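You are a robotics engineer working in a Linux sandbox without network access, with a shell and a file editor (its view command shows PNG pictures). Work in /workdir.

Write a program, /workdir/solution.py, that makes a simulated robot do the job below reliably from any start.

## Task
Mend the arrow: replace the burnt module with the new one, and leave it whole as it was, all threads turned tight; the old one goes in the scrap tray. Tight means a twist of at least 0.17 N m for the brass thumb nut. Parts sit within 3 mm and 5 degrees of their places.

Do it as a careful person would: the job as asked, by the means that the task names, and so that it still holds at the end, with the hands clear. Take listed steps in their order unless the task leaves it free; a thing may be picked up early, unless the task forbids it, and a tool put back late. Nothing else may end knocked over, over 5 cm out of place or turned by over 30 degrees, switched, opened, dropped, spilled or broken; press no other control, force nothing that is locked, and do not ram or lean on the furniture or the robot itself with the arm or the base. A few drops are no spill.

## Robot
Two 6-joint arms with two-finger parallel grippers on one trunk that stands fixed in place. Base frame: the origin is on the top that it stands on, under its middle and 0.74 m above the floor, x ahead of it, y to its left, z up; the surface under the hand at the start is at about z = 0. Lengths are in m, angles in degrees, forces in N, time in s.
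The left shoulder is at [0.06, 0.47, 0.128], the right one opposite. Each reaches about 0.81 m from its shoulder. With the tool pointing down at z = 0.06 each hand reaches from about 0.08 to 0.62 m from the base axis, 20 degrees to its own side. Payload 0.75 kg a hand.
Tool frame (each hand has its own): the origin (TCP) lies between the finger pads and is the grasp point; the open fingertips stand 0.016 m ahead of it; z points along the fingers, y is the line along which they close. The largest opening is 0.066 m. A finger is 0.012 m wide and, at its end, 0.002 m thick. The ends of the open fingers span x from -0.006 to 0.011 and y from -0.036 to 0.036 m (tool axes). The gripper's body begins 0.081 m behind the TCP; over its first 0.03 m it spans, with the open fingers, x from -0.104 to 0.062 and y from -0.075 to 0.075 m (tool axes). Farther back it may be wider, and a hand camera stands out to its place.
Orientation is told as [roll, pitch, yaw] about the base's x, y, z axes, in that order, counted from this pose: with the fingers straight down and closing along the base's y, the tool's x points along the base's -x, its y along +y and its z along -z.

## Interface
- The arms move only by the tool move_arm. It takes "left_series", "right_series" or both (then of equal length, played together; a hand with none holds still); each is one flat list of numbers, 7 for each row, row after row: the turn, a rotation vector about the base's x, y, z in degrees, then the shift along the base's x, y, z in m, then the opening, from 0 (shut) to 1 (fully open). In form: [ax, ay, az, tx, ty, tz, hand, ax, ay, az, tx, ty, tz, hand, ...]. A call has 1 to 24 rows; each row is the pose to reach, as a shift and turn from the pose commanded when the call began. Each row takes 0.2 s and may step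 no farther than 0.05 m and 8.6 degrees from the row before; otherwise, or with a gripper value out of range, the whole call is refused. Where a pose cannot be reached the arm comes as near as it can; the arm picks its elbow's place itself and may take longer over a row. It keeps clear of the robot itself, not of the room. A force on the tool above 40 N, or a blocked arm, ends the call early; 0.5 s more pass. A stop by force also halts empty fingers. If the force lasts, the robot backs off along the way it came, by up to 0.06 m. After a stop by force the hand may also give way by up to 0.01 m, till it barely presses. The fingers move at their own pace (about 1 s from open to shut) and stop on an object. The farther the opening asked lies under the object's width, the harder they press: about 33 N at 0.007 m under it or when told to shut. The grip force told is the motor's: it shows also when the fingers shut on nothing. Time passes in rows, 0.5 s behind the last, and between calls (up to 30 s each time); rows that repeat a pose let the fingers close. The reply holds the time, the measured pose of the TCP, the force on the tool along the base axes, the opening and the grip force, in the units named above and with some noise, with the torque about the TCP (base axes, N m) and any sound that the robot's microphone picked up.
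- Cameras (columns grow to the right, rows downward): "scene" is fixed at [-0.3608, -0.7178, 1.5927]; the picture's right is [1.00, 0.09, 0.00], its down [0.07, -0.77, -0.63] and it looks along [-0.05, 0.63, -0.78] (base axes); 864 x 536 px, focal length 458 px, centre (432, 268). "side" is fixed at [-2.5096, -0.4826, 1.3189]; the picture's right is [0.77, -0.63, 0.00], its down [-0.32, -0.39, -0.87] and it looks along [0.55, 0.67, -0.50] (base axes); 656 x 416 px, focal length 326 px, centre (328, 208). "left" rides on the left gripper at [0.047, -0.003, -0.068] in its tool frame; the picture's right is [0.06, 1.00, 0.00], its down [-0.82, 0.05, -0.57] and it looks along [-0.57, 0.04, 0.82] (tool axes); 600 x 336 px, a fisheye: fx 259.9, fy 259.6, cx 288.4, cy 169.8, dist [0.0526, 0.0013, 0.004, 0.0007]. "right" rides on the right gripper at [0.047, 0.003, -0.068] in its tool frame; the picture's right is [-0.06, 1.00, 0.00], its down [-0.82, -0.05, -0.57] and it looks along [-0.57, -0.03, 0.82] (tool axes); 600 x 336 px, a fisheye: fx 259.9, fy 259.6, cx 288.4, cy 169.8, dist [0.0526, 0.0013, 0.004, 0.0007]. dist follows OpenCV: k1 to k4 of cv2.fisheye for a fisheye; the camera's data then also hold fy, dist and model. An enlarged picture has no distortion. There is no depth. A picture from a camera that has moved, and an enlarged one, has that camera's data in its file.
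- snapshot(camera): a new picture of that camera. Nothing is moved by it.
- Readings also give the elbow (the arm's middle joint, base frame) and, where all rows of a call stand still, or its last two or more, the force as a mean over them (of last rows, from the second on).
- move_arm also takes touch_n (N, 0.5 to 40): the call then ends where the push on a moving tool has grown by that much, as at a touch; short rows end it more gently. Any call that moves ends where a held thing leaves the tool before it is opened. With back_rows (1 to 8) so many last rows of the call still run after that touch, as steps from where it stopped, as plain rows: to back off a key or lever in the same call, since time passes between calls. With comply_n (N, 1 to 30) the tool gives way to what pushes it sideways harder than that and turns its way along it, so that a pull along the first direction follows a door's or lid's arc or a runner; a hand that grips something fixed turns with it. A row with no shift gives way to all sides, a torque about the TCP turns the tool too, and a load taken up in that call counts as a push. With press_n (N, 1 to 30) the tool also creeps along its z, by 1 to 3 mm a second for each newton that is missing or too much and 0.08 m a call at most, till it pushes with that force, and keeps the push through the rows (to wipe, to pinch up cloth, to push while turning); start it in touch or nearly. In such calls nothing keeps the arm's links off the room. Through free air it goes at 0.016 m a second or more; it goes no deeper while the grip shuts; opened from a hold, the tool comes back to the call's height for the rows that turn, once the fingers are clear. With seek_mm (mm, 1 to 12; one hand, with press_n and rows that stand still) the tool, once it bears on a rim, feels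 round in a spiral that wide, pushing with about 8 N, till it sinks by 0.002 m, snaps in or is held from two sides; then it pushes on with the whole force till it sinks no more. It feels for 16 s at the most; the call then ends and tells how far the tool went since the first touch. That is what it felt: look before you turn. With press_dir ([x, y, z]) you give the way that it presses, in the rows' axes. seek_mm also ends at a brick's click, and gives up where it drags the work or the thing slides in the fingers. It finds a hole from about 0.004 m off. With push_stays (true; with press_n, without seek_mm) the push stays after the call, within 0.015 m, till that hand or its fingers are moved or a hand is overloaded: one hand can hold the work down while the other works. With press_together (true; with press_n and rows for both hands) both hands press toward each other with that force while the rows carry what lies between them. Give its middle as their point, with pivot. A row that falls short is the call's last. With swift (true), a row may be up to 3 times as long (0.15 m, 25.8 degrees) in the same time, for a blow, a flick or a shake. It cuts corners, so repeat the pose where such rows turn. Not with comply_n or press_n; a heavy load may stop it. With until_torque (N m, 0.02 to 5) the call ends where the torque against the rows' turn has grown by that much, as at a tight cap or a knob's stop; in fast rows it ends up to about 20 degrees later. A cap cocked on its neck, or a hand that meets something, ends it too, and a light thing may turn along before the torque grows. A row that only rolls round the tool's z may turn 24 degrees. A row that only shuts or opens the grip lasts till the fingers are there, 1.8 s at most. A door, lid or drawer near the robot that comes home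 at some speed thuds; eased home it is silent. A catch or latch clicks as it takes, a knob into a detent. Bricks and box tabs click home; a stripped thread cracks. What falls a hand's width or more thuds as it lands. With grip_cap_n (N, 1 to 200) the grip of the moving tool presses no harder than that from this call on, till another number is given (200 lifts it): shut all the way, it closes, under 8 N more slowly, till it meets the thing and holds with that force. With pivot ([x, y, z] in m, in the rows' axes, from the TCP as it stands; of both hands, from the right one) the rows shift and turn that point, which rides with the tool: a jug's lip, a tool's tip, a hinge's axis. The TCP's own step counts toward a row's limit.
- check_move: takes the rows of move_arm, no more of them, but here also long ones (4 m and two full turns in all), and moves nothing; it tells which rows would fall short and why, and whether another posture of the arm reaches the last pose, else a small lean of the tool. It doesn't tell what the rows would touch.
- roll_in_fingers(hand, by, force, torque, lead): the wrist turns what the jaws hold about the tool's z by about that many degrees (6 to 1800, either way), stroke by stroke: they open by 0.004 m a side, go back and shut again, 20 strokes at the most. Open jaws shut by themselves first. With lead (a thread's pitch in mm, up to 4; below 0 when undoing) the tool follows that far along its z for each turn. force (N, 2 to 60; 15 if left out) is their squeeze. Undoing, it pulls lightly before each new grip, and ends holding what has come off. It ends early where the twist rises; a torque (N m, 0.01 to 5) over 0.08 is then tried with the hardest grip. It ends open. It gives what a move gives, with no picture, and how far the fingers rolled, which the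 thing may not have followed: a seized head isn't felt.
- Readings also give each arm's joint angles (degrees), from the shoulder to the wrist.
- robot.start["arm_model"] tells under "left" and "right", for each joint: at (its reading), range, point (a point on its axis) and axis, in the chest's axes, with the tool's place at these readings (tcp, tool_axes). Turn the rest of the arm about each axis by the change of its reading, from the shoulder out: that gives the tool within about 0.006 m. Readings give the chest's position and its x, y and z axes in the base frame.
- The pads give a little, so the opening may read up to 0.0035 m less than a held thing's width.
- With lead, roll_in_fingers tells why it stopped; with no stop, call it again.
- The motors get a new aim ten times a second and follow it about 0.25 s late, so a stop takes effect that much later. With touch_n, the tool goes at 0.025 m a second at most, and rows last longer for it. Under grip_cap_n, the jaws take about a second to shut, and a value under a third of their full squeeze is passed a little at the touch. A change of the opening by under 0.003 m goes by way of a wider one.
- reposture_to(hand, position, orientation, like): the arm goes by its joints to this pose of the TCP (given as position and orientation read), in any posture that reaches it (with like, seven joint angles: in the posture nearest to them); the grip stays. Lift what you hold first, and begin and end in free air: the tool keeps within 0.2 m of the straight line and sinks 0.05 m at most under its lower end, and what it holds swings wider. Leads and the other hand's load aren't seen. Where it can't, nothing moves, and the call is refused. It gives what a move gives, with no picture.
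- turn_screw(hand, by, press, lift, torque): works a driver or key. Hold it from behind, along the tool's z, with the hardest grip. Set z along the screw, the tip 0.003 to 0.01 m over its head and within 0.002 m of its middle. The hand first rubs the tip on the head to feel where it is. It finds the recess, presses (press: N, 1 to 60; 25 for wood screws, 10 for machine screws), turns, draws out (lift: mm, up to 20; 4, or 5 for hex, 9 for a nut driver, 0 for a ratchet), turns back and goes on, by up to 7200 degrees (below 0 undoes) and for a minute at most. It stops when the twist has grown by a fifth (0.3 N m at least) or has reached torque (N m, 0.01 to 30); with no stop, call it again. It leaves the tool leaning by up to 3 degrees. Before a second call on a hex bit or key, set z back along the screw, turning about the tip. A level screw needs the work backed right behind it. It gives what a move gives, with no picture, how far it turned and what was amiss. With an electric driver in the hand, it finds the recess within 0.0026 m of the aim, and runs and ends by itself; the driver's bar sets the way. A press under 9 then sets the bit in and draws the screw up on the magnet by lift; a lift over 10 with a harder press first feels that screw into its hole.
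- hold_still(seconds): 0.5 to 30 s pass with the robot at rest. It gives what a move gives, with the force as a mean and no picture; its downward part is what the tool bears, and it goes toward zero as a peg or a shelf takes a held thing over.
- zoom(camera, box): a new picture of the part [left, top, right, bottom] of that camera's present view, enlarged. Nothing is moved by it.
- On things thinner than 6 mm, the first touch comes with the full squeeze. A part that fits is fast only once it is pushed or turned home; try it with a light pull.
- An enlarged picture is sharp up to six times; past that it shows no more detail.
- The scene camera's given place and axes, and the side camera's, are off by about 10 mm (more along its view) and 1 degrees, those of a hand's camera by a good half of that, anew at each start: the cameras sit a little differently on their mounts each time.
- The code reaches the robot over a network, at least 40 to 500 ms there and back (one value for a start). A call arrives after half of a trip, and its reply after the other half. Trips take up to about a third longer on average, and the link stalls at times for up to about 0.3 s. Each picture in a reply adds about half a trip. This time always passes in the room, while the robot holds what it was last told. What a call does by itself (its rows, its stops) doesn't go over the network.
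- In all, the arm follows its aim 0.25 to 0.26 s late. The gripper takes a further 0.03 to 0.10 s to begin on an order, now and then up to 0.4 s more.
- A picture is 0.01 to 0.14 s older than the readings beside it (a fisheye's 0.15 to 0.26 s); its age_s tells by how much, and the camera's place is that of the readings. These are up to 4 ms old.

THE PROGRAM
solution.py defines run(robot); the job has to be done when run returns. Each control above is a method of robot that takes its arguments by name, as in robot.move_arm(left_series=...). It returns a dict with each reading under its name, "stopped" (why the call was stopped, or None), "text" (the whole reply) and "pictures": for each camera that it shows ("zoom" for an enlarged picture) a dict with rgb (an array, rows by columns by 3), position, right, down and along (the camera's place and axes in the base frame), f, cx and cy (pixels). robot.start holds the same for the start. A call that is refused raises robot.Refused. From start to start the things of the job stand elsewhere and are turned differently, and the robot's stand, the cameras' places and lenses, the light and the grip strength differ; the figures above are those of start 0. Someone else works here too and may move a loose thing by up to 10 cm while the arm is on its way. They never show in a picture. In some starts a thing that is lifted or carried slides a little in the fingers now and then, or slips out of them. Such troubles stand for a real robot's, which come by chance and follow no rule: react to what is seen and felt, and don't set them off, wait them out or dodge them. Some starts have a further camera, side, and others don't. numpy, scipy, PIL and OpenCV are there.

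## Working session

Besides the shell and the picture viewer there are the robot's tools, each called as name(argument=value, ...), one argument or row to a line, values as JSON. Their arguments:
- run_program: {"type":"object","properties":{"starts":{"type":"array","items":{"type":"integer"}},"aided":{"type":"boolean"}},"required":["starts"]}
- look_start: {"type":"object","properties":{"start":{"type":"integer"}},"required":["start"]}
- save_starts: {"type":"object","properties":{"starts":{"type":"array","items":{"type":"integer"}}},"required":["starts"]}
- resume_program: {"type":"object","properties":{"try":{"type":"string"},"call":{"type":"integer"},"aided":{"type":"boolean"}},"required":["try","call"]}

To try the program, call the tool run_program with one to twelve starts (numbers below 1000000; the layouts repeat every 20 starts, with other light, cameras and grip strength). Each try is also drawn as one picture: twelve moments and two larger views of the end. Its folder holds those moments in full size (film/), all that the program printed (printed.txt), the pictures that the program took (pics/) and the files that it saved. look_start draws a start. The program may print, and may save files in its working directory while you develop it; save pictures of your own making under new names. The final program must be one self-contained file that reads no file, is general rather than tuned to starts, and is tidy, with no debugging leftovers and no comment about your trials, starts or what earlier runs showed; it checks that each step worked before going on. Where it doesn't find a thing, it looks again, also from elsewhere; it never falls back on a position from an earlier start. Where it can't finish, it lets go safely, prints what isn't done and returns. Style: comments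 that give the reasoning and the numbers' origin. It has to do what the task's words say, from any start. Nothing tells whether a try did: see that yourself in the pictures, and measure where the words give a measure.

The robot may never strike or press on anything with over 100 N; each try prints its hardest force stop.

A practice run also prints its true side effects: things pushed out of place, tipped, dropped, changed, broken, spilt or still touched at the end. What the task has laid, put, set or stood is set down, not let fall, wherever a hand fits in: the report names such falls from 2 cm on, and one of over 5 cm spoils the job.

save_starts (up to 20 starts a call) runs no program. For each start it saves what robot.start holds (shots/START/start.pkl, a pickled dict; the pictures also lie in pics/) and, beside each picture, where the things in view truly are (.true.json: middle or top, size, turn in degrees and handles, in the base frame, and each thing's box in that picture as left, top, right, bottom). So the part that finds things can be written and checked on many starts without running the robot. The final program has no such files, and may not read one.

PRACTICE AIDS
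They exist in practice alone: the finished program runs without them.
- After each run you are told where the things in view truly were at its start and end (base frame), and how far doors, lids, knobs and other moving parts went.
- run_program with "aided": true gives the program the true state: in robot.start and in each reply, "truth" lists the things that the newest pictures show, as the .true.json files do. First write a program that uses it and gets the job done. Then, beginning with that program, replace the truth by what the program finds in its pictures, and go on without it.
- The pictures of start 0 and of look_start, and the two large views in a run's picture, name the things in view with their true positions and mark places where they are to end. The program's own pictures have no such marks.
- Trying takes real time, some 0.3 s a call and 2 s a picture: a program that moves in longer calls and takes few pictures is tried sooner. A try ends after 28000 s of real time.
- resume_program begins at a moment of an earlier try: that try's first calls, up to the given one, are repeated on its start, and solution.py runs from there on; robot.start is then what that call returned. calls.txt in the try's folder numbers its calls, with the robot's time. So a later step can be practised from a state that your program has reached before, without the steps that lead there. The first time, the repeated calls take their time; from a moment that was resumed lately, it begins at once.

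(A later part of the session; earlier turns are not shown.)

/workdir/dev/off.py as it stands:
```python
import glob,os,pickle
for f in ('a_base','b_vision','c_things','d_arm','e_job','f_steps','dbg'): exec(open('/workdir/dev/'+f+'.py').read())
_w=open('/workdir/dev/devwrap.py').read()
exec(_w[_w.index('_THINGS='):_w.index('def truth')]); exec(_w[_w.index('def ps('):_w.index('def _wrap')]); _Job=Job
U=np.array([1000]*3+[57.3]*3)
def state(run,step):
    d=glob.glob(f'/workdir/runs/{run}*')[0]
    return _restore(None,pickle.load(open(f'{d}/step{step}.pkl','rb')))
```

```bash
cd /workdir/dev; cat f_steps.py
```

```text
# ---------------------------------------------------------------- the job

LEANS = (0, 15, -15, 30, -30, 40, -40)      # of a grasp, about the line along which the fingers close
TURN = 2 * np.pi
TIGHT = 0.17                                # N m, as the task gives it
SURELY_TIGHT = TIGHT + 0.1                  # a torque reading scatters by about 0.035 N m


class Job(Bench):

    # ------------------------------------------------------------ handling

    def free_places(self, thing, near, arm):
        """Points on the bare bench with room for a thing and the fingers round it. The first are
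        near a given point, within an arm's easy reach, and not where the right hand holds the sign."""
        gaps = cv2.distanceTransform(self.bare.astype(np.uint8), cv2.DIST_L2, 5)[::10, ::10].ravel() * CELL
        points = np.pad(MAP[::10, ::10].reshape(-1, 2), ((0, 0), (0, 1)))
        clear = np.min([gaps, distance(points, self.boxes(thing)), self.back - points[:, 0], np.hypot(*points.T[:2]) - 0.1], axis=0)
        needed = max(norm(thing.size[:2]) / 2 + 15 * MM, 45 * MM)
        reach = np.linalg.norm(points - arm.shoulder * [1, 1, 0], axis=1)
        cost = np.linalg.norm(points - near * [1, 1, 0], axis=1) + 3 * np.maximum(abs(reach - 0.38) - 0.14, 0)
        cost += 8 * np.maximum(needed - clear, 0)
        if self.burnt.seat is not None:
            cost += 2 * np.maximum(0.12 - np.linalg.norm(points - apply(self.board.pose, [0.19, 0, 0]), axis=1), 0)
        chosen = []
        for i in np.argsort(cost):
            if clear[i] > needed - 12 * MM and all(norm(points[i] - point) > 0.035 for point in chosen) and len(chosen) < 10:
                chosen.append(points[i])
        return chosen

    def parking(self, thing, near, arm, turn=np.eye(4)):
        """Poses for a thing on the bare bench, tipped by `turn` from the way it lies now."""
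        lying = turn @ frame(self.laid_flat(thing, thing.pose)[:3, :3])
        points = box_points(lying, thing.size)
        lying = shift(*-points.mean(0)[:2], -points[:, 2].min()) @ lying
        return [shift(*point) @ spin(z=yaw * DEG) @ lying for point in self.free_places(thing, near, arm)
                for yaw in (0, 45, -45, 90, -90, 135, -135, 180)]

    def access(self, arm, pose, width, boxes):
        """The comfort of a grasp for an arm that has to come to it from above."""
        return -1.0 if arm.posture(shift(z=50 * MM) @ pose) is None else self.comfort(arm, pose, width + SPREAD, boxes)

    def best_place(self, arm, grasp, width, places, boxes, limit=1.0):
        """The place at which an arm is most at ease with that grasp; early ones are preferred."""
        best = (0.0, None)
        for rank, place in enumerate(places):
            cost = rank * 0.1 * MM
            if min(limit, 22 * MM) - cost <= best[0]:
                break
            best = max(best, (min(limit, self.access(arm, place @ grasp, width, boxes)) - cost, place), key=lambda b: b[0])
        return best

    def plan(self, thing, places, arms, leans):
        """The arm, grasp and width that serve best to take a thing to one of these places, or None."""
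        boxes, best, choice = self.boxes(thing), 3 * MM, None
        for arm in arms:
            for grasp, width, cost in thing.grasps(leans):
                if 22 * MM - cost > best and (limit := self.access(arm, thing.pose @ grasp, width, boxes)) - cost > best:
                    score = self.best_place(arm, grasp, width, places, boxes, limit)[0] - cost
                    if score > best:
                        best, choice = score, (arm, grasp, width)
        return choice

    def approach(self, arm, thing, grasp, width):
        """Bring the open fingers round a thing, looking again at each stage: someone may move it."""
        planned = thing.pose
        over = box_points(planned, thing.size)[:, 2].max() - (planned @ grasp @ TIPS)[2, 3] + 12 * MM
        self.travel(arm, shift(z=over + 8 * MM) @ planned @ grasp, width + SPREAD)
        for height in (over, 0.0, 0.0):
            if not self.see(arm.look(), thing) or apart(thing.pose, planned) > 20 * MM:
                raise Moved(f'the {thing.name} was moved')
            goal = shift(z=height) @ thing.pose @ grasp
            if abs(goal[2, 3] - arm.pose[2, 3]) > 4 * MM:
                arm.move(goal, 3 * MM)
            arm.settle(goal, *((2 * MM, 3 * MM) if height else (0.8 * MM, 1.5 * MM)))

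    def grip(self, arm, thing, width):
        arm.set_grip(0, thing.squeeze)
        if not -4 * MM < arm.opening - width < 2 * MM:      # the pads give by up to 3.5 mm
            found = arm.opening
            arm.set_grip(width + SPREAD)
            raise Trouble(f'the fingers shut to {found / MM:.0f} mm on the {thing.name}')
        arm.load, arm.held, arm.width = thing, inverse(arm.pose) @ thing.pose, width

    def pick(self, thing, arm, grasp, width):
        self.withdraw(arm.other)
        self.approach(arm, thing, grasp, width)
        self.grip(arm, thing, width)
        on_sign, thing.seat = thing is self.hood and thing.pose[2, 3] > 6 * MM, None
        arm.rise(47 * MM if on_sign else 20 * MM, 3 * MM)       # the hood has to clear the stud
        self.see_load(arm.look())
        return arm

    def put_down(self, arm, places):
        """Set the load down at one of these places, and rise clear of it."""
        thing = arm.load
        place = self.best_place(arm, inverse(arm.held), arm.width, places, self.boxes(thing))[1]
        if place is None:
            raise Trouble(f'the {arm.side} hand reaches no place for the {thing.name}')
        self.travel(arm, shift(z=30 * MM) @ place @ inverse(arm.held))
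        self.lower_onto(arm, place)

    def lower_onto(self, arm, place):
        thing = arm.load
        self.see_load(arm.look())
        goal = place @ inverse(arm.held)
        arm.move(shift(z=6 * MM) @ goal)
        arm.set_down(arm.pose[2, 3] - goal[2, 3])
        arm.let_go()
        thing.pose = self.laid_flat(thing, thing.pose)
        arm.rise(max(thing.size) if not thing.upright else 35 * MM)
        return self.see(arm.look(), thing)

    def take(self, thing, places, arms, leans):
        """Get a thing into a hand that can put it at one of the places. If it lies on its side, or
        out of those hands' reach, either hand first sets it down in a better way."""
        for _ in range(6):
            if thing.seat is None or not self.see(self.left.look(), thing):
                self.find(thing)
            on_board = apply(inverse(self.board.pose), thing.middle)
            if thing is self.nut and norm(on_board[:2] - Board.NUT[:2, 3]) < 4 * MM:
                return self.unscrew()
            if isinstance(thing, Module) and norm(on_board - apply(Board.SOCKET, [0, 0, Module.size[2] / 2])) < 4 * MM:
                return self.pull_out(thing)
            right_way = thing.upright or thing is self.burnt
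            if right_way and (choice := self.plan(thing, places(), arms, leans)):
                return self.pick(thing, *choice)
            turn = np.eye(4)
            if not right_way:       # tipped by 72 degrees it falls onto the next face by itself
                up = self.laid_flat(thing, thing.pose)[:3]
                turn = spin(*72 * DEG * (up[:, 1] if up[2, 2] < -0.5 else np.cross(up[:, 2], [0, 0, 1])))
            near = thing.middle if thing is not self.burnt else self.tray.middle
            halfway = self.parking(thing, near, arms[0], turn)
            if not (choice := self.plan(thing, halfway, self.arms, LEANS)):
                break
            self.put_down(self.pick(thing, *choice), halfway)
        raise Trouble(f'the {thing.name} cannot be gripped where it lies')

    def bring(self, thing, places, put, arms, leans=LEANS):
        """Take a thing and have `put` set it in its place and check it there. After a slip, a
        thing that was moved or a check that failed, it is looked for and taken again."""
        def action(attempt):
            holder = next((arm for arm in self.arms if arm.load is thing), None)
            if holder and (holder not in arms or attempt % 2 == 0):     # a fresh grasp may do better
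                self.put_down(holder, self.parking(thing, thing.middle, arms[0]))
                holder = None
            return put(holder or self.take(thing, places, arms, leans))

        return self.persist(action, 10)

    def park(self, thing):
        def places():
            return self.parking(thing, apply(self.board.pose, Board.HOOD[:3, 3]), self.left)

        self.bring(thing, places, lambda arm: self.put_down(arm, places()), self.arms)

    def over_seat(self, arm, seat):
        """How far the load is from its seat, along and about the board's axes, or None if they do not show.
        Both are measured in the same picture, so the arm's errors drop out."""
        view = arm.look()
        if self.see_load(view) and self.see(view, self.board):
            return gap(inverse(self.board.pose) @ arm.pose @ arm.held, seat)
        return None

    def align(self, arm, seat, height, within):
        """Hold the load that high over its seat. Returns the height at which it came to rest."""
        for _ in range(6):
            over = self.over_seat(arm, seat)
            if over is None:
                arm.rise(20 * MM)
                self.find(self.board, [arm])
                raise Moved(f'the {arm.load.name} and its seat do not show as they did')
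            miss = over - [0, 0, height, 0, 0, 0]
            if norm(miss[:2]) < within and abs(miss[2]) < 2.6 * MM and norm(miss[3:]) < 1.6 * DEG:
                break
            goal = self.board.pose @ shift(z=height) @ seat @ inverse(arm.held)
            if norm(miss[:3]) > 5 * MM:
                arm.move(goal, 3 * MM)
            arm.settle(goal, 0.75 * within, 2 * MM, arm.held)
        return over[2]

    def lower_into(self, arm, seat, clear, first_touch):
        """Bring the load over its seat, `clear` above it, and down; it may touch from `first_touch` on."""
        self.travel(arm, self.board.pose @ shift(z=clear) @ seat @ inverse(arm.held))
        self.align(arm, seat, clear, 2 * MM)
        arm.set_down(self.align(arm, seat, first_touch + 4 * MM, 0.8 * MM))

    def off_seat(self, view, thing, seat, freedom):
        """How far a part is from its seat, along and about the board's axes; None if it does not show there."""
        if not self.see(view, self.board):
            return None
        view.doubt = np.zeros(6)
        fit = self.fit(view, thing, self.board.pose @ seat, self.board.pose @ seat, freedom)
        return gap(inverse(self.board.pose) @ fit.pose, seat) if fit.likely else None

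    def leave_seated(self, arm, seat):
        """Let go of the load, rise, and see that it sits on its seat."""
        thing = arm.load
        arm.let_go()
        arm.rise(32 * MM, 4 * MM)
        off = self.off_seat(arm.look(), thing, seat, amounts(1, 1, 2, 2, 2, 2))
        if off is None or norm(off[:2]) > 2.5 * MM or off[2] > 1.8 * MM or norm(off[3:]) > 4 * DEG:
            raise Trouble(f'the {thing.name} does not sit on its seat')
        thing.seat, thing.pose = seat, self.board.pose @ seat

    # ------------------------------------------------------------ the nut

    def nut_grasp(self, angle):
        """The left hand's grasp of the nut on the stud, in the board's frame, with the last joint at that angle."""
        arm, grasp = self.left, Board.NUT @ shift(z=21 * MM) @ DOWN
        for yaw in (0, np.pi):
            if (q := arm.posture(self.board.pose @ grasp @ spin(z=yaw))) is not None:
                turned = arm.pose_at(q + ROLL * (angle - q[5]))
                return inverse(self.board.pose) @ turned
        raise Trouble('the left hand does not reach the stud')

    def stroke(self):
        """The longest turn of the last joint that has room over the stud: (start, end) for undoing."""
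        angles, boxes = np.arange(-145, 146, 10) * DEG, self.boxes(self.nut)
        free = [self.room(self.board.pose @ self.nut_grasp(angle), 45 * MM, boxes, gain=6) > 12 * MM for angle in angles]
        ends = np.flatnonzero(np.diff(np.r_[0, free, 0])).reshape(-1, 2)
        if not len(ends) or np.diff(ends).max() < 6:
            raise Trouble('the hand has no room to turn the nut')
        first, last = ends[np.diff(ends).argmax()]
        ccw = self.left.axes[5] @ self.left.home[:3, 2] < 0
        return (angles[first], angles[last - 1])[::1 if ccw else -1]

    def regrip_nut(self, angle):
        """Open, turn back to that angle, centre on the stud and grip. Returns the nut's height over its seat."""
        arm, nut = self.left, self.nut
        if arm.load:
            arm.let_go()
        arm.anchor()
        arm.roll(angle - arm.q[5])
        arm.ease()
        off = self.off_seat(arm.look(), nut, nut.seat, amounts(0.5, 0.5, 1.5, 0.5, 0.5, 0.1))
        if off is None:
            nut.seat = None
            raise Moved('the thumb nut does not show on the stud')
        nut.seat = shift(z=off[2]) @ nut.seat
        self.record(self.board, self.board.pose)
        height = nut.seat[2, 3] - Board.NUT[2, 3]
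        arm.settle(self.board.pose @ shift(z=height) @ self.nut_grasp(arm.q[5]))
        self.grip(arm, nut, Nut.size[0])
        return height

    def unscrew(self):
        """Turn the nut off the stud, stroke by stroke, and end with it in the left hand."""
        arm, nut = self.left, self.nut
        risen = np.clip((inverse(self.board.pose @ Board.NUT) @ nut.pose)[2, 3], 0, Nut.THREAD)
        nut.seat = shift(z=risen) @ Board.NUT
        self.find(nut, [arm])
        start, end = self.stroke()
        self.approach(arm, nut, inverse(Board.NUT) @ self.nut_grasp(start), Nut.size[0])
        for _ in range(int(12 * TURN / abs(end - start))):
            height = self.regrip_nut(start)
            if height < 0.3 * MM:       # pressed onto the bench, the loose sign stays put while the nut breaks free
                arm.press(5)
                arm.roll(np.sign(end - start) * 40 * DEG, 4 * DEG)
                arm.ease()
            arm.roll(end - arm.q[5])
            # A nut that has come free drops back by a pitch at each turn, so the last turns are counted.
            risen = (height if height < Nut.THREAD - 1.7 * MM else max(risen, height)) + Nut.PITCH * abs(end - start) / TURN
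            if risen > Nut.THREAD + 0.6 * MM:
                arm.ease()
                held = arm.pose
                arm.rise(7 * MM, 2 * MM)
                over = self.over_seat(arm, Board.NUT)
                if over is not None and over[2] > Nut.THREAD + 1.5 * MM:        # the sign has stayed behind
                    nut.seat = None
                    arm.rise(8 * MM, 2 * MM)
                    return arm
                arm.move(held, 2 * MM)
        raise Trouble('the thumb nut does not come off the stud')

    def screw_down(self, start, end):
        """Run the nut down the stud and tighten it. Returns the greatest twist."""
        arm, way, span = self.left, np.sign(end - start), abs(end - start)
        running, pulls = [arm.torque[2]], []
        for _ in range(int(12 * TURN / span) + 4):
            height = self.regrip_nut(start)
            easy = min(span, (height - 0.7 * MM) / Nut.PITCH * TURN)       # heights are good to about 0.3 mm
            if easy > 0 and not pulls:
                if arm.roll(way * easy, until_torque=0.15):
                    if height - abs(arm.q[5] - start) / TURN * Nut.PITCH > 1.6 * MM:
                        raise Trouble('the thumb nut binds before it is down')
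                    pulls.append(0.15)
                    continue
                running.append(arm.torque[2])
            # Once the nut bears, the twist builds up within 20 degrees. Then the pads slip, and would
            # walk off the nut if the stroke went on for long; so it ends after 50 degrees at the latest.
            twists = []
            while way * (end - arm.q[5]) > 10 * DEG and len(twists) < 5 and max(twists, default=0) < SURELY_TIGHT:
                if not twists and pulls or len(twists) == 1 and not pulls:
                    arm.press(5)
                arm.roll(way * 10 * DEG, 4 * DEG)
                twist = arm.torque[2] - np.median(running)      # the joint's own friction shows in the reading
                if twists or pulls or twist > 0.1:
                    twists.append(twist)
            if max(twists, default=0) > 0.15:
                pulls.append(max(twists))
            if len(pulls) > 3 or len(pulls) > 1 and max(pulls) > SURELY_TIGHT:
                return max(pulls)
        raise Trouble('the thumb nut does not come tight')

    # ------------------------------------------------------------ the steps

    def undo_nut(self):
        self.park(self.nut)

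    def lift_hood(self):
        self.park(self.hood)

    def tray_places(self):
        lying = frame(self.laid_flat(self.burnt, self.burnt.pose)[:3, :3])
        points = box_points(lying, Module.size)
        middle = shift(*self.tray.middle[:2] - points.mean(0)[:2], Tray.FLOOR - points[:, 2].min())
        return [middle @ shift(*points.mean(0)[:2]) @ spin(z=yaw * DEG) @ shift(*-points.mean(0)[:2]) @ lying
                for yaw in sorted(range(-180, 180, 20), key=abs)]

    def plan_pull(self, module):
        """A grasp of the module in the socket for the left hand, and a pose in which the shut right hand presses on the
        board's end beside it, both in the board's frame. The hands lean apart to make room for each other."""
        board, boxes, best, choice = self.board.pose, self.boxes(module), 4 * MM, None
        holds = []
        for y, heading, yaw in product((-0.03, -0.05, 0.0, 0.05), (-45, 0, 45), range(0, 360, 45)):
            # The tips, whose middle is 3.5 mm off the tool's axis, go between the hood's guide rib and the board's edge.
            hold = leaning([0.112, y, Board.size[2]], heading * DEG, 35 * DEG, (heading + yaw) * DEG) @ inverse(TIPS @ shift(3.5 * MM))
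            ease = self.comfort(self.right, board @ shift(z=9 * MM) @ hold, 0, boxes + module.boxes())
            if ease > best:
                holds.append((ease, hold))
        for grasp, width, _ in module.grasps((30, -30, 20, -20)):
            poses = [shift(z=height) @ module.pose @ grasp for height in (0, 30 * MM)]
            ease = min(self.comfort(self.left, pose, width + SPREAD, boxes) for pose in poses)
            if width > Module.size[0] or ease <= best:
                continue
            if module is self.burnt and self.best_place(self.left, grasp, width, self.tray_places(), boxes)[1] is None:
                ease -= 8 * MM
            for limit, hold in holds:
                if min(ease, limit) > best:
                    other = gripper_boxes(board @ hold, 0)
                    score = min(ease, limit, *(self.room(pose, width + SPREAD, other, gain=2) for pose in poses))
                    if score > best:
                        best, choice = score, (grasp, hold)
        if choice is None:
            raise Trouble('the two hands have no room beside each other on the sign')
        return choice

    def pull_out(self, module):
        """The socket holds a module harder than the sign weighs, so the right hand holds the sign down."""
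        left, right = self.arms
        turned = abs(yaw_of(inverse(self.board.pose) @ module.pose)) > np.pi / 2
        module.seat = Board.SOCKET @ spin(z=np.pi * turned)
        self.record(self.board, self.board.pose)
        grasp, hold = self.plan_pull(module)
        self.withdraw(left)
        self.travel(right, self.board.pose @ shift(z=45 * MM) @ hold, 0)
        try:
            for height in (20 * MM, 10 * MM):
                if not self.see(right.look(), self.board):
                    raise Moved('the sign was moved')
                right.move(self.board.pose @ shift(z=height) @ hold)
                right.settle(self.board.pose @ shift(z=height) @ hold, 1.5 * MM, 3 * MM)
            right.set_down(right.pose[2, 3] - (self.board.pose @ hold)[2, 3] - 4 * MM)     # a corner of the tip touches first
            right.press(13)
            right.pressing = True
            self.approach(left, module, grasp, Module.size[0])
            self.grip(left, module, Module.size[0])
            seated = left.pose[2, 3]
            for force in range(2, 21, 2):
                left.press(-force)
                if left.pose[2, 3] - seated > 6 * MM:       # the socket is 5 mm deep
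                    break
            else:
                raise Trouble(f'the {module.name} stays in the socket')
            module.seat = None
            left.ease()
            left.rise(seated + 22 * MM - left.pose[2, 3], 3 * MM)
            self.see_load(left.look())
        except Trouble:
            left.ease()
            raise
        finally:
            right.ease()
            right.move(shift(z=10 * MM) @ right.pose @ shift(z=-25 * MM))
            self.withdraw(right)
        return left

    def scrap_module(self):
        def put(arm):
            place = self.best_place(arm, inverse(arm.held), arm.width, self.tray_places(), self.boxes(self.burnt))[1]
            if place is None:
                self.put_down(arm, self.parking(self.burnt, self.tray.middle, arm.other))
                return put(self.take(self.burnt, self.tray_places, self.arms, LEANS))
            self.travel(arm, shift(z=45 * MM) @ place @ inverse(arm.held))
            planned = self.tray.pose
            if not self.see(arm.look(), self.tray):
                self.find(self.tray)
            if apart(self.tray.pose, planned) > 12 * MM:
                raise Moved('the scrap tray was moved')
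            if not self.lower_onto(arm, place):
                self.find(self.burnt)
            if not self.in_tray(self.burnt.pose):
                raise Trouble('the burnt module is not in the scrap tray')

        self.bring(self.burnt, self.tray_places, put, self.arms)

    def latched(self):
        """The socket's catch snaps as it takes a module, and pops as it lets go."""
        heard = ' '.join(self.sounds)
        return heard.rfind('snap') > heard.rfind('pop')

    def fit_module(self):
        def put(arm):
            self.sounds.clear()
            self.lower_into(arm, Board.SOCKET, 20 * MM, 5 * MM)
            for force in (10, 16):
                if not self.latched():
                    arm.press(force)
            if not self.latched() and (over := self.over_seat(arm, Board.SOCKET)) is not None and over[2] > 1.8 * MM:
                raise Trouble("the new module stands on the socket's rim")
            self.leave_seated(arm, Board.SOCKET)
            if not self.latched():      # it is then taken out again, with a fresh grasp
                raise Trouble('the new module has not snapped home')

        self.bring(self.new, lambda: [self.board.pose @ Board.SOCKET], put, [self.left])

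    def fit_hood(self):
        def put(arm):
            self.lower_into(arm, Board.HOOD, 47 * MM, 7 * MM)
            arm.press(6)
            if (over := self.over_seat(arm, Board.HOOD)) is not None and over[2] > 2 * MM:
                raise Trouble('the hood has not gone all the way down')
            self.leave_seated(arm, Board.HOOD)

        self.bring(self.hood, lambda: [self.board.pose @ Board.HOOD], put, [self.left])

    def fit_nut(self):
        free = shift(z=Nut.THREAD) @ Board.NUT

        def put(arm):
            end, start = self.stroke()
            self.lower_into(arm, free @ spin(z=yaw_of(self.nut_grasp(start) @ arm.held)), 16 * MM, 1 * MM)
            if arm.roll(end - arm.q[5], until_torque=0.15):
                arm.roll(start - arm.q[5])
                raise Trouble('the thumb nut is cocked on the stud')
            over = self.over_seat(arm, free)
            if over is not None and (norm(over[:2]) > 2.5 * MM or over[2] > 0.3 * MM):
                raise Trouble("the thumb nut stands on the stud's end")
            self.nut.seat = shift(z=-0.8 * MM) @ free
            twist = self.screw_down(start, end)
            self.leave_seated(arm, Board.NUT)
            return twist

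        def places():
            return [self.board.pose @ free @ spin(z=yaw * DEG) for yaw in range(0, 360, 45)]

        twist = self.bring(self.nut, places, put, [self.left], (0,))
        if twist < TIGHT:
            raise Trouble(f'the fingers slip on the thumb nut at a twist of {twist:.2f} N m')

    def clear_hands(self):
        self.persist(lambda _: [self.withdraw(arm) for arm in self.arms], 3)

    def give_up(self):
        """Set down whatever the hands hold, and take them away."""
        with suppress(Trouble):
            self.recover()
        for arm in self.arms:
            with suppress(Trouble):
                if arm.load:
                    self.put_down(arm, self.parking(arm.load, arm.load.middle, arm))
            with suppress(Trouble):
                if arm.load:        # with no free place in reach, it goes down where it is
                    arm.set_down(arm.load.middle[2] - apply(self.laid_flat(arm.load, arm.load.pose), [0, 0, arm.load.size[2] / 2])[2])
                    arm.let_go()
                    arm.rise(40 * MM)
                self.withdraw(arm)


STEPS = [(Job.survey, 'finding the things'), (Job.undo_nut, 'taking off the thumb nut'), (Job.lift_hood, 'taking off the hood'),
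         (Job.scrap_module, 'putting the burnt module in the scrap tray'), (Job.fit_module, 'fitting the new module'),
         (Job.fit_hood, 'putting the hood back'), (Job.fit_nut, 'tightening the thumb nut'), (Job.clear_hands, 'clearing the hands')]


def run(robot):
    job = Job(robot)
    for done, (step, _) in enumerate(STEPS):
        try:
            step(job)
        except Trouble as trouble:
            job.give_up()
            print(f'Stopped: {trouble}. Not done:', '; '.join(words for _, words in STEPS[done:]) + '.')
            return
    print('The arrow is mended.')
```

```bash
cd /workdir/dev; cat c_things.py; cat devwrap.py; cat sum.sh; cat dry.py
```

```text
# ---------------------------------------------------------------- the things

CELL = 2 * MM                               # of the maps of the bench
MAP_X = np.arange(-0.06, 0.62, CELL)        # all of the bench that the hands can work on
MAP_Y = np.arange(-0.50, 0.50, CELL)
MAP = grid(MAP_X, MAP_Y).reshape(len(MAP_X), len(MAP_Y), 2)


def from_above(view, height):
    """The picture's channels on a level plane, as maps over MAP_X and MAP_Y, and where it shows it."""
    pixels = view.pixels(grid(MAP_X, MAP_Y, [height])).reshape(len(MAP_X), len(MAP_Y), 2)
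    return [cv2.remap(c, pixels.astype(np.float32), None, cv2.INTER_LINEAR) for c in view.channels], view.shows(pixels)


def ramp(values, low, high):
    return np.clip((values - low) / (high - low), 0, 1).astype(np.float32)


def oblong(width, length, x=0.0, y=0.0):
    return np.array([(-1, -1), (1, -1), (1, 1), (-1, 1)]) * [width / 2, length / 2] + [x, y]


def patch(size):
    """The pattern of a plain patch with other colours round it, as weighted polygons."""
    return [(oblong(*size[:2] + 30 * MM), -0.25), (oblong(*size[:2] + 6 * MM), 0), (oblong(*size[:2]), 1)]


def matches(layers, yaws, count):
    """The best places and turns for a pattern. layers: pairs of a map and the polygons sought in it."""
    half = int(max(np.linalg.norm(corners, axis=1).max() for _, shapes in layers for corners, _ in shapes) / CELL) + 1
    best = np.full(layers[0][0].shape, -np.inf, np.float32)
    turn = np.zeros_like(best)
    for yaw in yaws:
        score = 0
        for values, shapes in layers:
            tile = np.zeros((2 * half + 1,) * 2, np.float32)
            for corners, weight in shapes:
                cells = apply(spin(z=yaw), np.pad(corners, ((0, 0), (0, 1))))[:, 1::-1] / CELL + half
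                cv2.fillPoly(tile, [np.round(cells * 16).astype(np.int32)], float(weight), shift=4)
            score = score + cv2.filter2D(values, -1, tile / np.maximum(tile, 0).sum(), borderType=cv2.BORDER_CONSTANT)
        turn[score > best] = yaw
        best = np.maximum(best, score)
    found = []
    while len(found) < count and best.max() / len(layers) > 0.15:
        i, j = np.unravel_index(best.argmax(), best.shape)
        found.append(flat(MAP_X[i], MAP_Y[j], turn[i, j]))
        cv2.circle(best, (int(j), int(i)), half * 2 // 3, -np.inf, -1)
    return found


def turned_over(size):
    return shift(z=size[2]) @ spin(y=np.pi)


class Thing:
    """A part of the job. Its frame has its origin in the middle of its underside. `pose` is where it
    was last seen, and `seat` its place on the board while it sits there. All sizes were measured
    by fitting these models to pictures from several sides."""

    rests = [np.eye(4)]                 # the ways in which it can lie
    yaws = np.arange(0, 180, 10) * DEG  # the turns in which its pattern is sought
    least = 28                          # so many points of its outline have to be seen
    round, squeeze = False, 200         # if it may be gripped from any side; the grip's limit in N

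    def __init__(self, seat=None):
        self.seat, self.pose = seat, None

    @property
    def middle(self):
        return apply(self.pose, [0, 0, self.size[2] / 2])

    @property
    def upright(self):
        return self.pose[2, 2] > 0.75

    def boxes(self):
        return [(self.pose, self.size)]

    def grasps(self, leans):
        """Tool poses in its frame, each with the width that it grips and a cost (a length)."""
        up = abs(self.pose[2, :3]).argmax()
        across = [i for i in range(3) if i != up]
        # The fingertips end 9 mm under its top. They sink by up to 3 mm as they grip, and
        # even then have to stay over the socket's frame, which is 5 mm high.
        depth = min(self.size[up] - 9 * MM, 12 * MM)
        base = flat(*self.middle[:2], np.arctan2(*self.pose[1::-1, across[0]]), self.middle[2] - self.size[up] / 2)
        for lean, turn in product(leans, range(0, 360, 45 if self.round and up == 2 else 90)):
            width = self.size[across[turn % 180 == 0]]
            hand = spin(z=turn * DEG) @ spin(y=lean * DEG) @ DOWN
            pad, *corners = apply(hand, np.array([(0, 0, 9), (-3, 0, 16), (9, 0, 16)]) * MM)
            if width < 56 * MM:
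                hand = base @ shift(-pad[0], -pad[1], depth - min(corner[2] for corner in corners)) @ hand
                yield inverse(self.pose) @ hand, width, abs(lean) * 0.25 * MM + 0.2 * (width - min(self.size[across]))

    def guesses(self, view, where, rest):
        """Its poses, lying that way, where its colours and shape show in the picture, within the map `where`."""
        size = abs(rest[:3, :3] @ self.size)
        maps, seen = from_above(view, 0.7 * max(size[2], 0.024))
        layers = [(tint * (seen & where), shapes) for tint, shapes in self.pattern(maps, size)]
        return [place @ shift(z=size[2] / 2) @ rest @ shift(z=-self.size[2] / 2) for place in matches(layers, self.yaws, 2)]

    def faced(self, view):
        """Set the pose the right way round where the outline leaves that open. Tells if it could."""
        return True


class Board(Thing):
    """Its x runs from the arrow to the hood; the parts sit on it with the same axes."""

    name, size, yaws = 'sign', np.array([240, 132, 12]) * MM, np.arange(0, 360, 8) * DEG
    least = 55
    SOCKET, HOOD, NUT = shift(75 * MM, 15 * MM, 12 * MM), shift(75 * MM, 0, 12 * MM), shift(75 * MM, -25 * MM, 40 * MM)
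    # The arrow's strokes: 8.4 mm wide and 16 mm high, with a half-round top.
    STROKES = np.array([[(-68, 18.1), (12, 18.1)], [(-68, -18.1), (12, -18.1)],
                        [(-112.6, 0), (-64.1, 47)], [(-112.6, 0), (-64.1, -47)]]) * MM

    def __init__(self, hood):
        super().__init__()
        self.hood = hood

    def boxes(self):
        """The plate, the socket's frame, the stud and the strokes."""
        boxes = [(np.eye(4), self.size), (self.SOCKET, np.array([31, 53, 5]) * MM),
                 (shift(*self.NUT[:2, 3]), np.array([6, 6, 47]) * MM)]
        boxes += [(flat(*(a + b) / 2, np.arctan2(*(b - a)[::-1])), np.array([norm(b - a) + 6 * MM, 9 * MM, 28 * MM]))
                  for a, b in self.STROKES]
        return [(self.pose @ pose, size) for pose, size in boxes]

    def model(self, eye):
        up, bars = np.array([0, 0, 1.0]), []
        for a, b in np.pad(self.STROKES, ((0, 0), (0, 0), (0, 1))):
            along = (b - a) / norm(b - a)
            section = [(np.cross(up, along) * 4.2 * np.cos(t) + up * z) * MM
                       for t in np.linspace(0, np.pi, 9) for z in (12, 24.1 + 4.2 * np.sin(t))]
            bars.append(bar_outline(eye, a + along * 12 * MM, b - along * 5 * MM, section, (YELLOW, -1, 0.15), 3 * MM))
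        for out in np.array([(1, 0, 0), (-1, 0, 0), (0, 1, 0), (0, -1, 0)]):
            inner, half = abs(out) @ [12.4, 23.4, 0], np.cross(up, out) * (abs(out) @ [21, 10, 0]) * MM
            section = [(out * (inner + x) + up * z) * MM for x, z in ((0, 0), (3.1, 0), (3.1, 5), (2, 5), (0, 3.5))]
            bars.append(bar_outline(eye, self.SOCKET[:3, 3] - half, self.SOCKET[:3, 3] + half, section, (LIGHT, -1, 0.15), 3 * MM))
        bars = np.vstack(bars)
        plate = np.vstack([rounded(*self.size[:2], 12 * MM, z) for z in (0, self.size[2])])
        rows = [outline(eye, plate, (LIGHT, 1, 0.13), 200), bars[bars[:, 2] > 14 * MM]]      # the feet lie in shadow
        if self.hood.seat is not None and norm(eye - self.NUT[:3, 3]) < 0.15:
            # From near by, the plate may show two parallel sides and no more; the hood fixes the rest.
            rows.append(self.hood.model(eye - self.HOOD[:3, 3]) + np.pad(self.HOOD[:3, 3], (0, 9)))
        return np.vstack(rows)

    def pattern(self, maps, size):
        strokes = [(np.array([a + side, b + side, b - side, a - side]), 1) for a, b in self.STROKES
                   for side in [(b - a)[::-1] * [-1, 1] / norm(b - a) * 6 * MM]]
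        plate = oblong(*size[:2])
        return [(cv2.GaussianBlur(ramp(maps[YELLOW], 0.12, 0.3), (0, 0), 1.5), [(plate, -0.15)] + strokes),
                (ramp(maps[LIGHT], 0.9, 0.6) - 0.5, [(plate * 1.25, -1), (plate, 1)])]


class Tray(Thing):
    name, size, least, FLOOR = 'scrap tray', np.array([110, 90, 24]) * MM, 55, 4 * MM

    def boxes(self):
        """Its floor and its four walls."""
        boxes = [(self.pose, np.r_[self.size[:2], self.FLOOR])]
        for i, way in product((0, 1), (1, -1)):
            wall = np.where(np.arange(3) == i, 8 * MM, self.size)
            boxes.append((self.pose @ shift(*(self.size - wall) / 2 * way), wall))
        return boxes

    def model(self, eye):
        corners = [rounded(*self.size[:2] - narrower * MM, 10 * MM, z * MM) for narrower, z in ((5, 0), (0, 21.5), (0, 24))]
        return outline(eye, np.vstack(corners), (RED, -1, 0.1), 120)

    def pattern(self, maps, size):
        return [(ramp(maps[RED], 0.1, 0.2), patch(size))]


class Hood(Thing):
    name, size, yaws = 'hood', np.array([48, 92, 28]) * MM, np.arange(0, 360, 10) * DEG
    least, squeeze = 60, 20         # it is hollow, so it is gripped lightly

    def model(self, eye):
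        """Its top: the rim, the hole for the stud and the six slits. The top is bluer than the bench
        and lighter than the board, so the rim is sought in both channels."""
        top = self.size[2]
        rows = [outline(eye, rounded(*self.size[:2], 0.1 * MM, top, 2), look, 50) for look in ((LIGHT, 0, 0.08), (BLUE, -1, 0.04))]
        rows.append(ring([0, -25 * MM, top], 4.2 * MM, (LIGHT, 1, 0.15), 16))
        for y in (3.35 + 6 * np.arange(6)) * MM:
            for way in (1, -1):
                rows.append(edge([-12 * MM, y + way * MM, top], [12 * MM, y + way * MM, top], (0, way, 0), (LIGHT, 1, 0.15), 8 * MM))
        return np.vstack(rows)

    def pattern(self, maps, size):
        slits = cv2.morphologyEx(maps[LIGHT], cv2.MORPH_BLACKHAT, np.ones((3, 3)))
        return [(ramp(maps[BLUE], 0.02, 0.08) * ramp(maps[LIGHT], 0.45, 0.65), patch(size)),
                (ramp(slits, 0.05, 0.15), [(oblong(*size[:2] - 8 * MM), -0.5), (oblong(28 * MM, 32 * MM, 0, 18 * MM), 1)])]


class Nut(Thing):
    name, size, rests = 'thumb nut', np.array([24.6, 24.6, 14]) * MM, [np.eye(4), spin(y=np.pi / 2)]
    round, PITCH, THREAD = True, 1 * MM, 6.2 * MM       # it comes off the stud after rising that far

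    def model(self, eye):
        """Its outline and the rim of its near face. The far end mirrors what it lies on, so it counts less."""
        corners = [ring([0, 0, z * MM], r * MM, (0, 0, 0), 32)[:, :3] for r, z in ((11.4, 0), (12.2, 0.8), (12.2, 13.2), (11.4, 14))]
        near = self.size[2] * (eye[2] > self.size[2] / 2)
        rows = outline(eye, np.vstack(corners), (YELLOW, -1, 0.1), 60)
        rows = rows[(abs(rows[:, 2] - near) < 10 * MM) | (np.arange(len(rows)) % 3 == 0)]
        return np.vstack([rows, ring([0, 0, near], 11.55 * MM, (LIGHT, 0, 0.04), 36)])

    def pattern(self, maps, size):
        return [(ramp(maps[YELLOW], 0.1, 0.2) * ramp(maps[RED], 0.0, 0.05), patch(size))]


class Module(Thing):
    size, rests = np.array([24, 46, 19]) * MM, [np.eye(4), spin(y=np.pi / 2), spin(x=np.pi / 2)]

    @property
    def corners(self):
        width, length, height = self.size
        return np.vstack([rounded(width - 2 * inset, length - 2 * inset, 1.4 * MM - inset, z, 3)
                          for inset, rise in np.array([(1.4, 0), (0.4, 0.4), (0, 1.4)]) * MM for z in (rise, height - rise)])


class BurntModule(Module):
    name, in_tray = 'burnt module', False

    def model(self, eye):
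        """Its outline: the bench and the board are lighter than it, and the tray is redder."""
        return outline(eye, self.corners, (RED if self.in_tray else LIGHT, 1, 0.06))

    def pattern(self, maps, size):
        return [(ramp(maps[LIGHT], 0.45, 0.3) * ramp(maps[BLUE], 0.04, 0.01) * ramp(maps[RED], 0.15, 0.08), patch(size))]


class NewModule(Module):
    name = 'new module'
    # "12 V" over "2 A", as strokes on its top (mm). The print reads upright from the module's -y end.
    PRINT = [[(-9.2, 7.7), (-7.3, 8.7), (-7.3, 2.9), (-9.3, 2.9), (-5.3, 2.9)], [(3.3, 8.8), (6.2, 2.7), (9, 8.8)],
             [(-4, 7.5), (-2.2, 8.6), (-0.5, 7.2), (-4, 2.9), (0, 2.9)], [(1, -7.5), (3.6, -1.3), (6.2, -7.5)],
             [(-6.6, -2.6), (-4.8, -1.5), (-3.1, -2.9), (-6.6, -7.2), (-2.6, -7.2)], [(2, -5.4), (5.2, -5.4)]]

    def model(self, eye):
        """Its outline. A side seen at a grazing angle is dull, so there the rim of the near face stands in."""
        corners, middle = self.corners, [0, 0, self.size[2] / 2]
        axis = (abs(eye - middle) - self.size / 2).argmax()
        near = corners[(eye - middle)[axis] * (corners - middle)[:, axis] > 0]
        rim, whole = (outline(eye, points, (BLUE, -1, 0.06)) for points in (near, corners))
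        a, b = ((rows[:, :3] - eye) / np.linalg.norm(rows[:, :3] - eye, axis=1, keepdims=True) for rows in (rim, whole))
        close = a @ b.T > np.cos(0.03)
        return np.vstack([rim[close.any(1)], whole[~close.any(0)]])

    def pattern(self, maps, size):
        return [(ramp(maps[BLUE], 0.15, 0.3), patch(size))]

    def faced(self, view):
        """The print on its top tells which way round it is."""
        scale, reach = 3 / MM, np.array([11.5, 11.5]) * MM
        ink = np.zeros((np.round(2 * reach * scale) + 1).astype(int), np.float32)
        for stroke in self.PRINT:
            cv2.polylines(ink, [np.round((np.array(stroke)[:, ::-1] * MM + reach) * scale).astype(np.int32)], False, 1.0, 3)
        ink = cv2.GaussianBlur(ink, (0, 0), 1.2)[3:-3, 3:-3]
        points = grid(*[np.linspace(-r, r, n + 6) for r, n in zip(reach, ink.shape)], [self.size[2]])
        over = turned_over(self.size)
        for pose in (self.pose, self.pose @ over):
            eye = apply(inverse(pose), view.pose[:3, 3]) - [0, 0, self.size[2]]
            pixels = view.pixels(apply(pose, points))
            if eye[2] < 0.4 * norm(eye) or view.shows(pixels).mean() < 0.8:
                continue
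            blue = view.sample(BLUE, pixels).reshape(np.add(ink.shape, 6))
            pale = cv2.morphologyEx(blue, cv2.MORPH_BLACKHAT, np.ones((13, 13)))
            scores = [cv2.matchTemplate(pale, np.ascontiguousarray(ink[::way, ::way]), cv2.TM_CCOEFF_NORMED).max() for way in (1, -1)]
            if max(scores) > 0.45 and abs(scores[0] - scores[1]) > 0.12:
                self.pose = pose @ spin(z=np.pi * np.argmax(scores))
                return True
            if np.percentile(blue, 5) > 0.15 and np.percentile(pale, 95) < 0.04:        # plain blue, and no glare
                self.pose = pose @ over
                return True
        return False


# ======== dev only
import pickle as _pk, time as _tm, traceback as _tb, sys as _sys
np.set_printoptions(suppress=True,linewidth=220,precision=2)
U=np.array([1000]*3+[57.3]*3)
RESUME=None; UNTIL=99; VERBOSE=1; REPLAY=None
#CFG
class Logged:
    def __init__(s,robot):
        s._r=robot; s.start=robot.start; s.Refused=robot.Refused; s.log=[('start',{},s._pack(robot.start))]; s.views=[]; s.old=[]
        if REPLAY:
            import re
            first=int(re.search(r'\[(\d+)\] CHECKPOINT %d'%RESUME[1],open(f'/workdir/runs/{RESUME[0]}/trace.txt').read()).group(1))
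            L=_pk.load(open(f'/workdir/runs/{RESUME[0]}/log.pkl','rb')); s.log=L[:first+1]; s.old=L[first+1:REPLAY+1]
    def _pack(s,r):
        o={k:v for k,v in r.items() if k!='pictures'}
        o['pictures']={c:{k:(cv2.imencode('.png',v)[1] if k=='rgb' else v) for k,v in p.items()} for c,p in r.get('pictures',{}).items() if c not in('scene','side')}
        return o
    def __getattr__(s,n):
        f=getattr(s._r,n)
        def g(**kw):
            if s.old:
                on,ok,r=s.old.pop(0); assert on==n,(on,n)
                assert all(np.allclose(ok[k],kw[k],atol=2e-4) for k in ok if 'series' in k),'replay differs'
                r=dict(r,pictures={c:{k:(cv2.imdecode(v,1) if k=='rgb' else v) for k,v in p.items()} for c,p in r['pictures'].items()})
            else: r=f(**kw)
            s.log.append((n,kw,s._pack(r)))
            if r.get('stopped'): P('  STOP',r['stopped'])
            if r.get('heard'): P('  HEARD',r['heard'])
            return r
        return g
_R=None
import builtins as _bi
_F=None
def P(*a): _bi.print(f'[{len(_R.log)-1}]',*a,file=_F,flush=True)
def print(*a): P(*a); _bi.print(*a)
def ps(T): return 'None' if T is None else f'({T[0,3]*1000:.1f},{T[1,3]*1000:.1f},{T[2,3]*1000:.1f},y{yaw_of(T)/DEG:.1f},t{np.degrees(np.arccos(np.clip(abs(T[2,2]),0,1))):.1f})'
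def _wrap(cls,name,show):
    f=getattr(cls,name)
    def g(self,*a,**k):
        t=_tm.process_time(); r=f(self,*a,**k); m=show(self,r,*a,**k); t=_tm.process_time()-t
        if m: P(m,f'<{t:.0f}s>' if t>3 else '')
        return r
    setattr(cls,name,g)
def _fit(s,r,view,thing,guess,pivot,freedom):
    _R.views.append(dict(call=view.call,side=view.arm.side,pose=view.pose,mount=view.arm.mount,opening=view.opening,white=view.white,thing=thing.name,hooded=s.hood.seat is not None,attrs={k:v for k,v in thing.__dict__.items() if k in('in_tray',)},guess=guess,fit=r.pose,share=r.share,count=r.count,doubt=view.doubt,pivot=pivot,freedom=freedom,hiders=[(p.pose,p.size) for p in s.parts if p is not thing and p.pose is not None]))
    if r.share>.4 or VERBOSE>1: return f'  fit#{len(_R.views)-1} {thing.name} {r.share:.2f}/{r.count} {ps(r.pose)} d={gap(r.pose,guess)*U} s={np.sqrt(np.linalg.eigvalsh(r.covariance[:3,:3]).max())*1000:.1f}'
def _look(s,r,*a,**k): r.call=len(_R.log)-1; r.opening=s.opening
_wrap(Arm,'look',_look); _wrap(Bench,'fit',_fit)
_wrap(Bench,'travel',lambda s,r,arm,goal,*a,**k:f'travel {arm.side} {ps(goal@DOWN)} miss {gap(arm.pose,goal)*U} q {(arm.q/DEG).round()} sag {(arm.command-arm.q-arm.lead)/DEG}')
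_wrap(Arm,'settle',lambda s,r,goal,*a,**k:f'  settle {gap(s.pose@TIPS,goal@TIPS)*U}')
_wrap(Arm,'set_down',lambda s,r,d:f'  set_down {d*1000:.1f} -> {ps(s.pose@DOWN)} F {s.force} load {ps(s.load.pose) if s.load else None}')
_wrap(Arm,'press',lambda s,r,f,*a,**k:f'  press {s.side} {f} -> {ps(s.pose@DOWN)} F {s.force} other {s.other.force}')
_wrap(Arm,'roll',lambda s,r,f,*a,**k:f'  roll {f/DEG:.0f} -> {ps(s.pose@DOWN)} J6 {s.q[5]/DEG:.1f} lead {s.lead[5]/DEG:.2f} F {s.force} T {s.torque} op {s.opening}' if s.load else None)
_wrap(Bench,'recover',lambda s,r:f'RECOVER {truth()}')
_wrap(Bench,'calibrate',lambda s,r,S:f'calib {s.left.offset/DEG} {s.right.offset/DEG} board {ps(s.board.pose)}')
_wrap(Bench,'mount_camera',lambda s,r,arm:f'mount {arm.mount[:3,3]*1000}')
_wrap(Bench,'find',lambda s,r,t,*a,**k:f'FOUND {t.name} {ps(t.pose)} back {s.back:.3f}')
_wrap(Bench,'see_load',lambda s,r,v:f'  held {r} {gap(inverse(DOWN)@v.arm.held,np.eye(4))[:3]*1000} tilt {np.degrees(np.arccos(abs(v.arm.held[2,2]))):.1f}')
_wrap(Job,'grip',lambda s,r,arm,t,*a,**k:f'GRIP {t.name} {arm.side} {arm.opening} {ps(arm.pose@DOWN)}')
_wrap(Job,'plan',lambda s,r,t,pl,*a,**k:f'plan {t.name} {len(pl)} places -> '+(f'{r[0].side} {ps(r[1]@DOWN)}' if r else 'None'))
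_wrap(Job,'plan_pull',lambda s,r,m:f'plan_pull {ps(r[0]@DOWN)} {r[0][:3,2]} hold {ps(r[1]@TIPS@DOWN)} {r[1][:3,2]}')
_wrap(Job,'off_seat',lambda s,r,v,t,*a:f'  off_seat {t.name} {None if r is None else r*U}')
_wrap(Job,'regrip_nut',lambda s,r,*a:f'  nut height {r*1000:.2f} board {ps(s.board.pose)}')
_wrap(Job,'over_seat',lambda s,r,arm,seat:f'  over_seat {None if r is None else r*U}')
_wrap(Job,'screw_down',lambda s,r,*a:f'TWIST {r:.2f}')
_wrap(Job,'stroke',lambda s,r:f'stroke {np.array(r)/DEG}')
_THINGS=('board','tray','new','nut','hood','burnt')
def _state(j):
    name=lambda t: next((n for n in _THINGS if getattr(j,n) is t),None)
    return dict(job={k:v for k,v in j.__dict__.items() if k not in _THINGS+('robot','left','right','arms','parts','sounds')},things={n:{k:v for k,v in getattr(j,n).__dict__.items() if k!='hood'} for n in _THINGS},
        arms=[({k:v for k,v in a.__dict__.items() if k not in('robot','other','load','sounds')},name(a.load)) for a in j.arms])
def _restore(robot,st):
    j=_Job.__new__(_Job); j.__dict__.update(st['job']); j.robot=robot; j.sounds=[]
    for n,c in zip(_THINGS,(Board,Tray,NewModule,Nut,Hood,BurntModule)): t=c.__new__(c); t.__dict__.update(st['things'][n]); setattr(j,n,t)
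    j.board.hood=j.hood
    j.parts=[j.nut,j.hood,j.burnt,j.new]; arms=[]
    for d,l in st['arms']:
        a=Arm.__new__(Arm); a.__dict__.update(d); a.robot=robot; a.sounds=j.sounds; a.load=getattr(j,l) if l else None; arms.append(a)
    j.left,j.right=j.arms=tuple(arms); j.left.other,j.right.other=j.right,j.left
    return j
def truth():
    for n,k,r in _R.log[::-1]:
        if r.get('truth'): return [(t['name'][:9],t['centre'],t['yaw'],t['tilt']) for t in r['truth'] if 'centre' in t and 'neon' not in t['name'] and 'leaf' not in t['name']]
_Job=Job
def _mk(robot):
    return _restore(robot,_pk.load(open(f'/workdir/runs/{RESUME[0]}/step{RESUME[1]}.pkl','rb'))) if RESUME else _Job(robot)
def _step(i,f):
    def g(job):
        if RESUME and i<=RESUME[1] or i>UNTIL: return
        P('=====',f.__name__)
        try: f(job)
        except Exception: _tb.print_exc(file=_F); raise
        _pk.dump(_state(job),open(f'step{i}.pkl','wb')); P('CHECKPOINT',i,f.__name__,truth() or '')
    return g
_run=run
def run(robot):
    global _R,STEPS,Job,_F
    _F=open('trace.txt','w')
    _R=Logged(robot); S=STEPS; STEPS=[(_step(i,f),w) for i,(f,w) in enumerate(S)]; Job=_mk
    try: _run(_R)
    finally: Job=_Job; STEPS=S; _pk.dump(_R.log,open('log.pkl','wb')); _pk.dump(_R.views,open('fits.pkl','wb'))
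#!/bin/bash
# short summary of runs
for d in /workdir/runs/$1*; do echo "== $(basename $d) $(stat -c %y $d/trace.txt | cut -c12-19) $(grep -c 'fit#' $d/trace.txt) fits"; grep -a "Trying\|STOP\|Stopped\|Error\|TWIST\|mended\|HEARD [^ps]\|held False\|over_seat None\|CHECKPOINT" $d/trace.txt | sed 's/\(CHECKPOINT [0-9]\).*/\1/; s/the readings are from after the stop//' | cut -c1-170 | awk '/CHECKPOINT/{printf "%s%s ",$1,$3; next}{print ""; printf "   %s",$0; print ""}' | grep -v '^$'; done
# planning-only dry run on the true layouts: arms teleport, vision tells the truth
exec(open('/workdir/dev/off.py').read())
import sys,time,json,types,traceback
class R(Start):
    Refused=KeyError
def upd(a):
    if a.load: a.load.pose=a.pose@a.held
def follow(a,path,wait=2):
    a.q=path[-1]; a.opening=a.grip*FULL_OPENING if not a.load else a.opening; upd(a)
def set_down(a,d): a.move(shift(z=-d)@a.pose)
def press(a,f):
    if f<0: a.rise(.004)
def roll(a,angle,*x,**k): a.q=a.q+ROLL*angle; upd(a); return False
def set_grip(a,o,f=0):
    a.grip=min(1,o/FULL_OPENING); a.opening=o
    if o: a.load=None
Arm.follow,Arm.set_down,Arm.press,Arm.roll,Arm.set_grip=follow,set_down,press,roll,set_grip
Arm.ease=lambda a:None; Arm.look=lambda a:types.SimpleNamespace(arm=a); Arm.settle=lambda a,g,*x:a.move(g)
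class Dry(Job):
    log=[]
    def see(s,v,t): return True
    def see_load(s,v): return True
    def find(s,t,arms=None):
        if not any(s.viewpoint(a,t.middle*[1,1,0],.11) for a in sorted(arms or s.arms,key=lambda arm:norm(t.middle-arm.shoulder)-.12*(arm is s.left))): raise Trouble('no view of '+t.name)
    def grip(s,arm,t,w):
        arm.opening=w; arm.load,arm.held,arm.width=t,inverse(arm.pose)@t.pose,w; s.log.append(f'{t.name[:4]}:{arm.side[0]}{np.degrees(np.arccos(-arm.pose[2,2])):.0f}')
    def off_seat(s,*a): return np.zeros(6)
    def unscrew(s):
        a=s.left; s.find(s.nut,[a]); st,en=s.stroke(); s.log.append(f'stroke{abs(en-st)/DEG:.0f}')
        s.approach(a,s.nut,inverse(Board.NUT)@s.nut_grasp(st),Nut.size[0]); s.grip(a,s.nut,Nut.size[0]); a.roll(en-st); s.nut.seat=None; a.rise(.022); return a
    def screw_down(s,*a): return .3
    def over_seat(s,arm,seat):
        o=gap(inverse(s.board.pose)@arm.pose@arm.held,seat); return o
def setup(k,T,moves={}):
    j=Dry(R(k)); j.log=[]
    for a in j.arms: a.calibrated=True
    T=dict(T); T.update(moves)
    j.record(j.board,T['arrow sign board']); j.record(j.tray,T['scrap tray']); j.record(j.new,T['new module'])
    j.bare=(MAP[...,0]<.40)&(MAP[...,0]>.03)&(MAP[...,1]>-.24)&(MAP[...,1]<.42)
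    j.bare&=distance(np.pad(MAP.reshape(-1,2),((0,0),(0,1))),j.boxes()).reshape(j.bare.shape)>.003
    return j
if __name__=='__main__':
  LAY=layouts()
  for k in map(int,sys.argv[1:]):
    t=time.process_time(); j=setup(k,LAY[k])
    try:
        for a in j.arms: j.withdraw(a)
        for f,w in STEPS[1:]: getattr(j,f.__name__)(); j.log.append('|')
    except Trouble as e: j.log.append('FAIL '+str(e))
    print(k,' '.join(j.log),f'{time.process_time()-t:.0f}s',flush=True)
```

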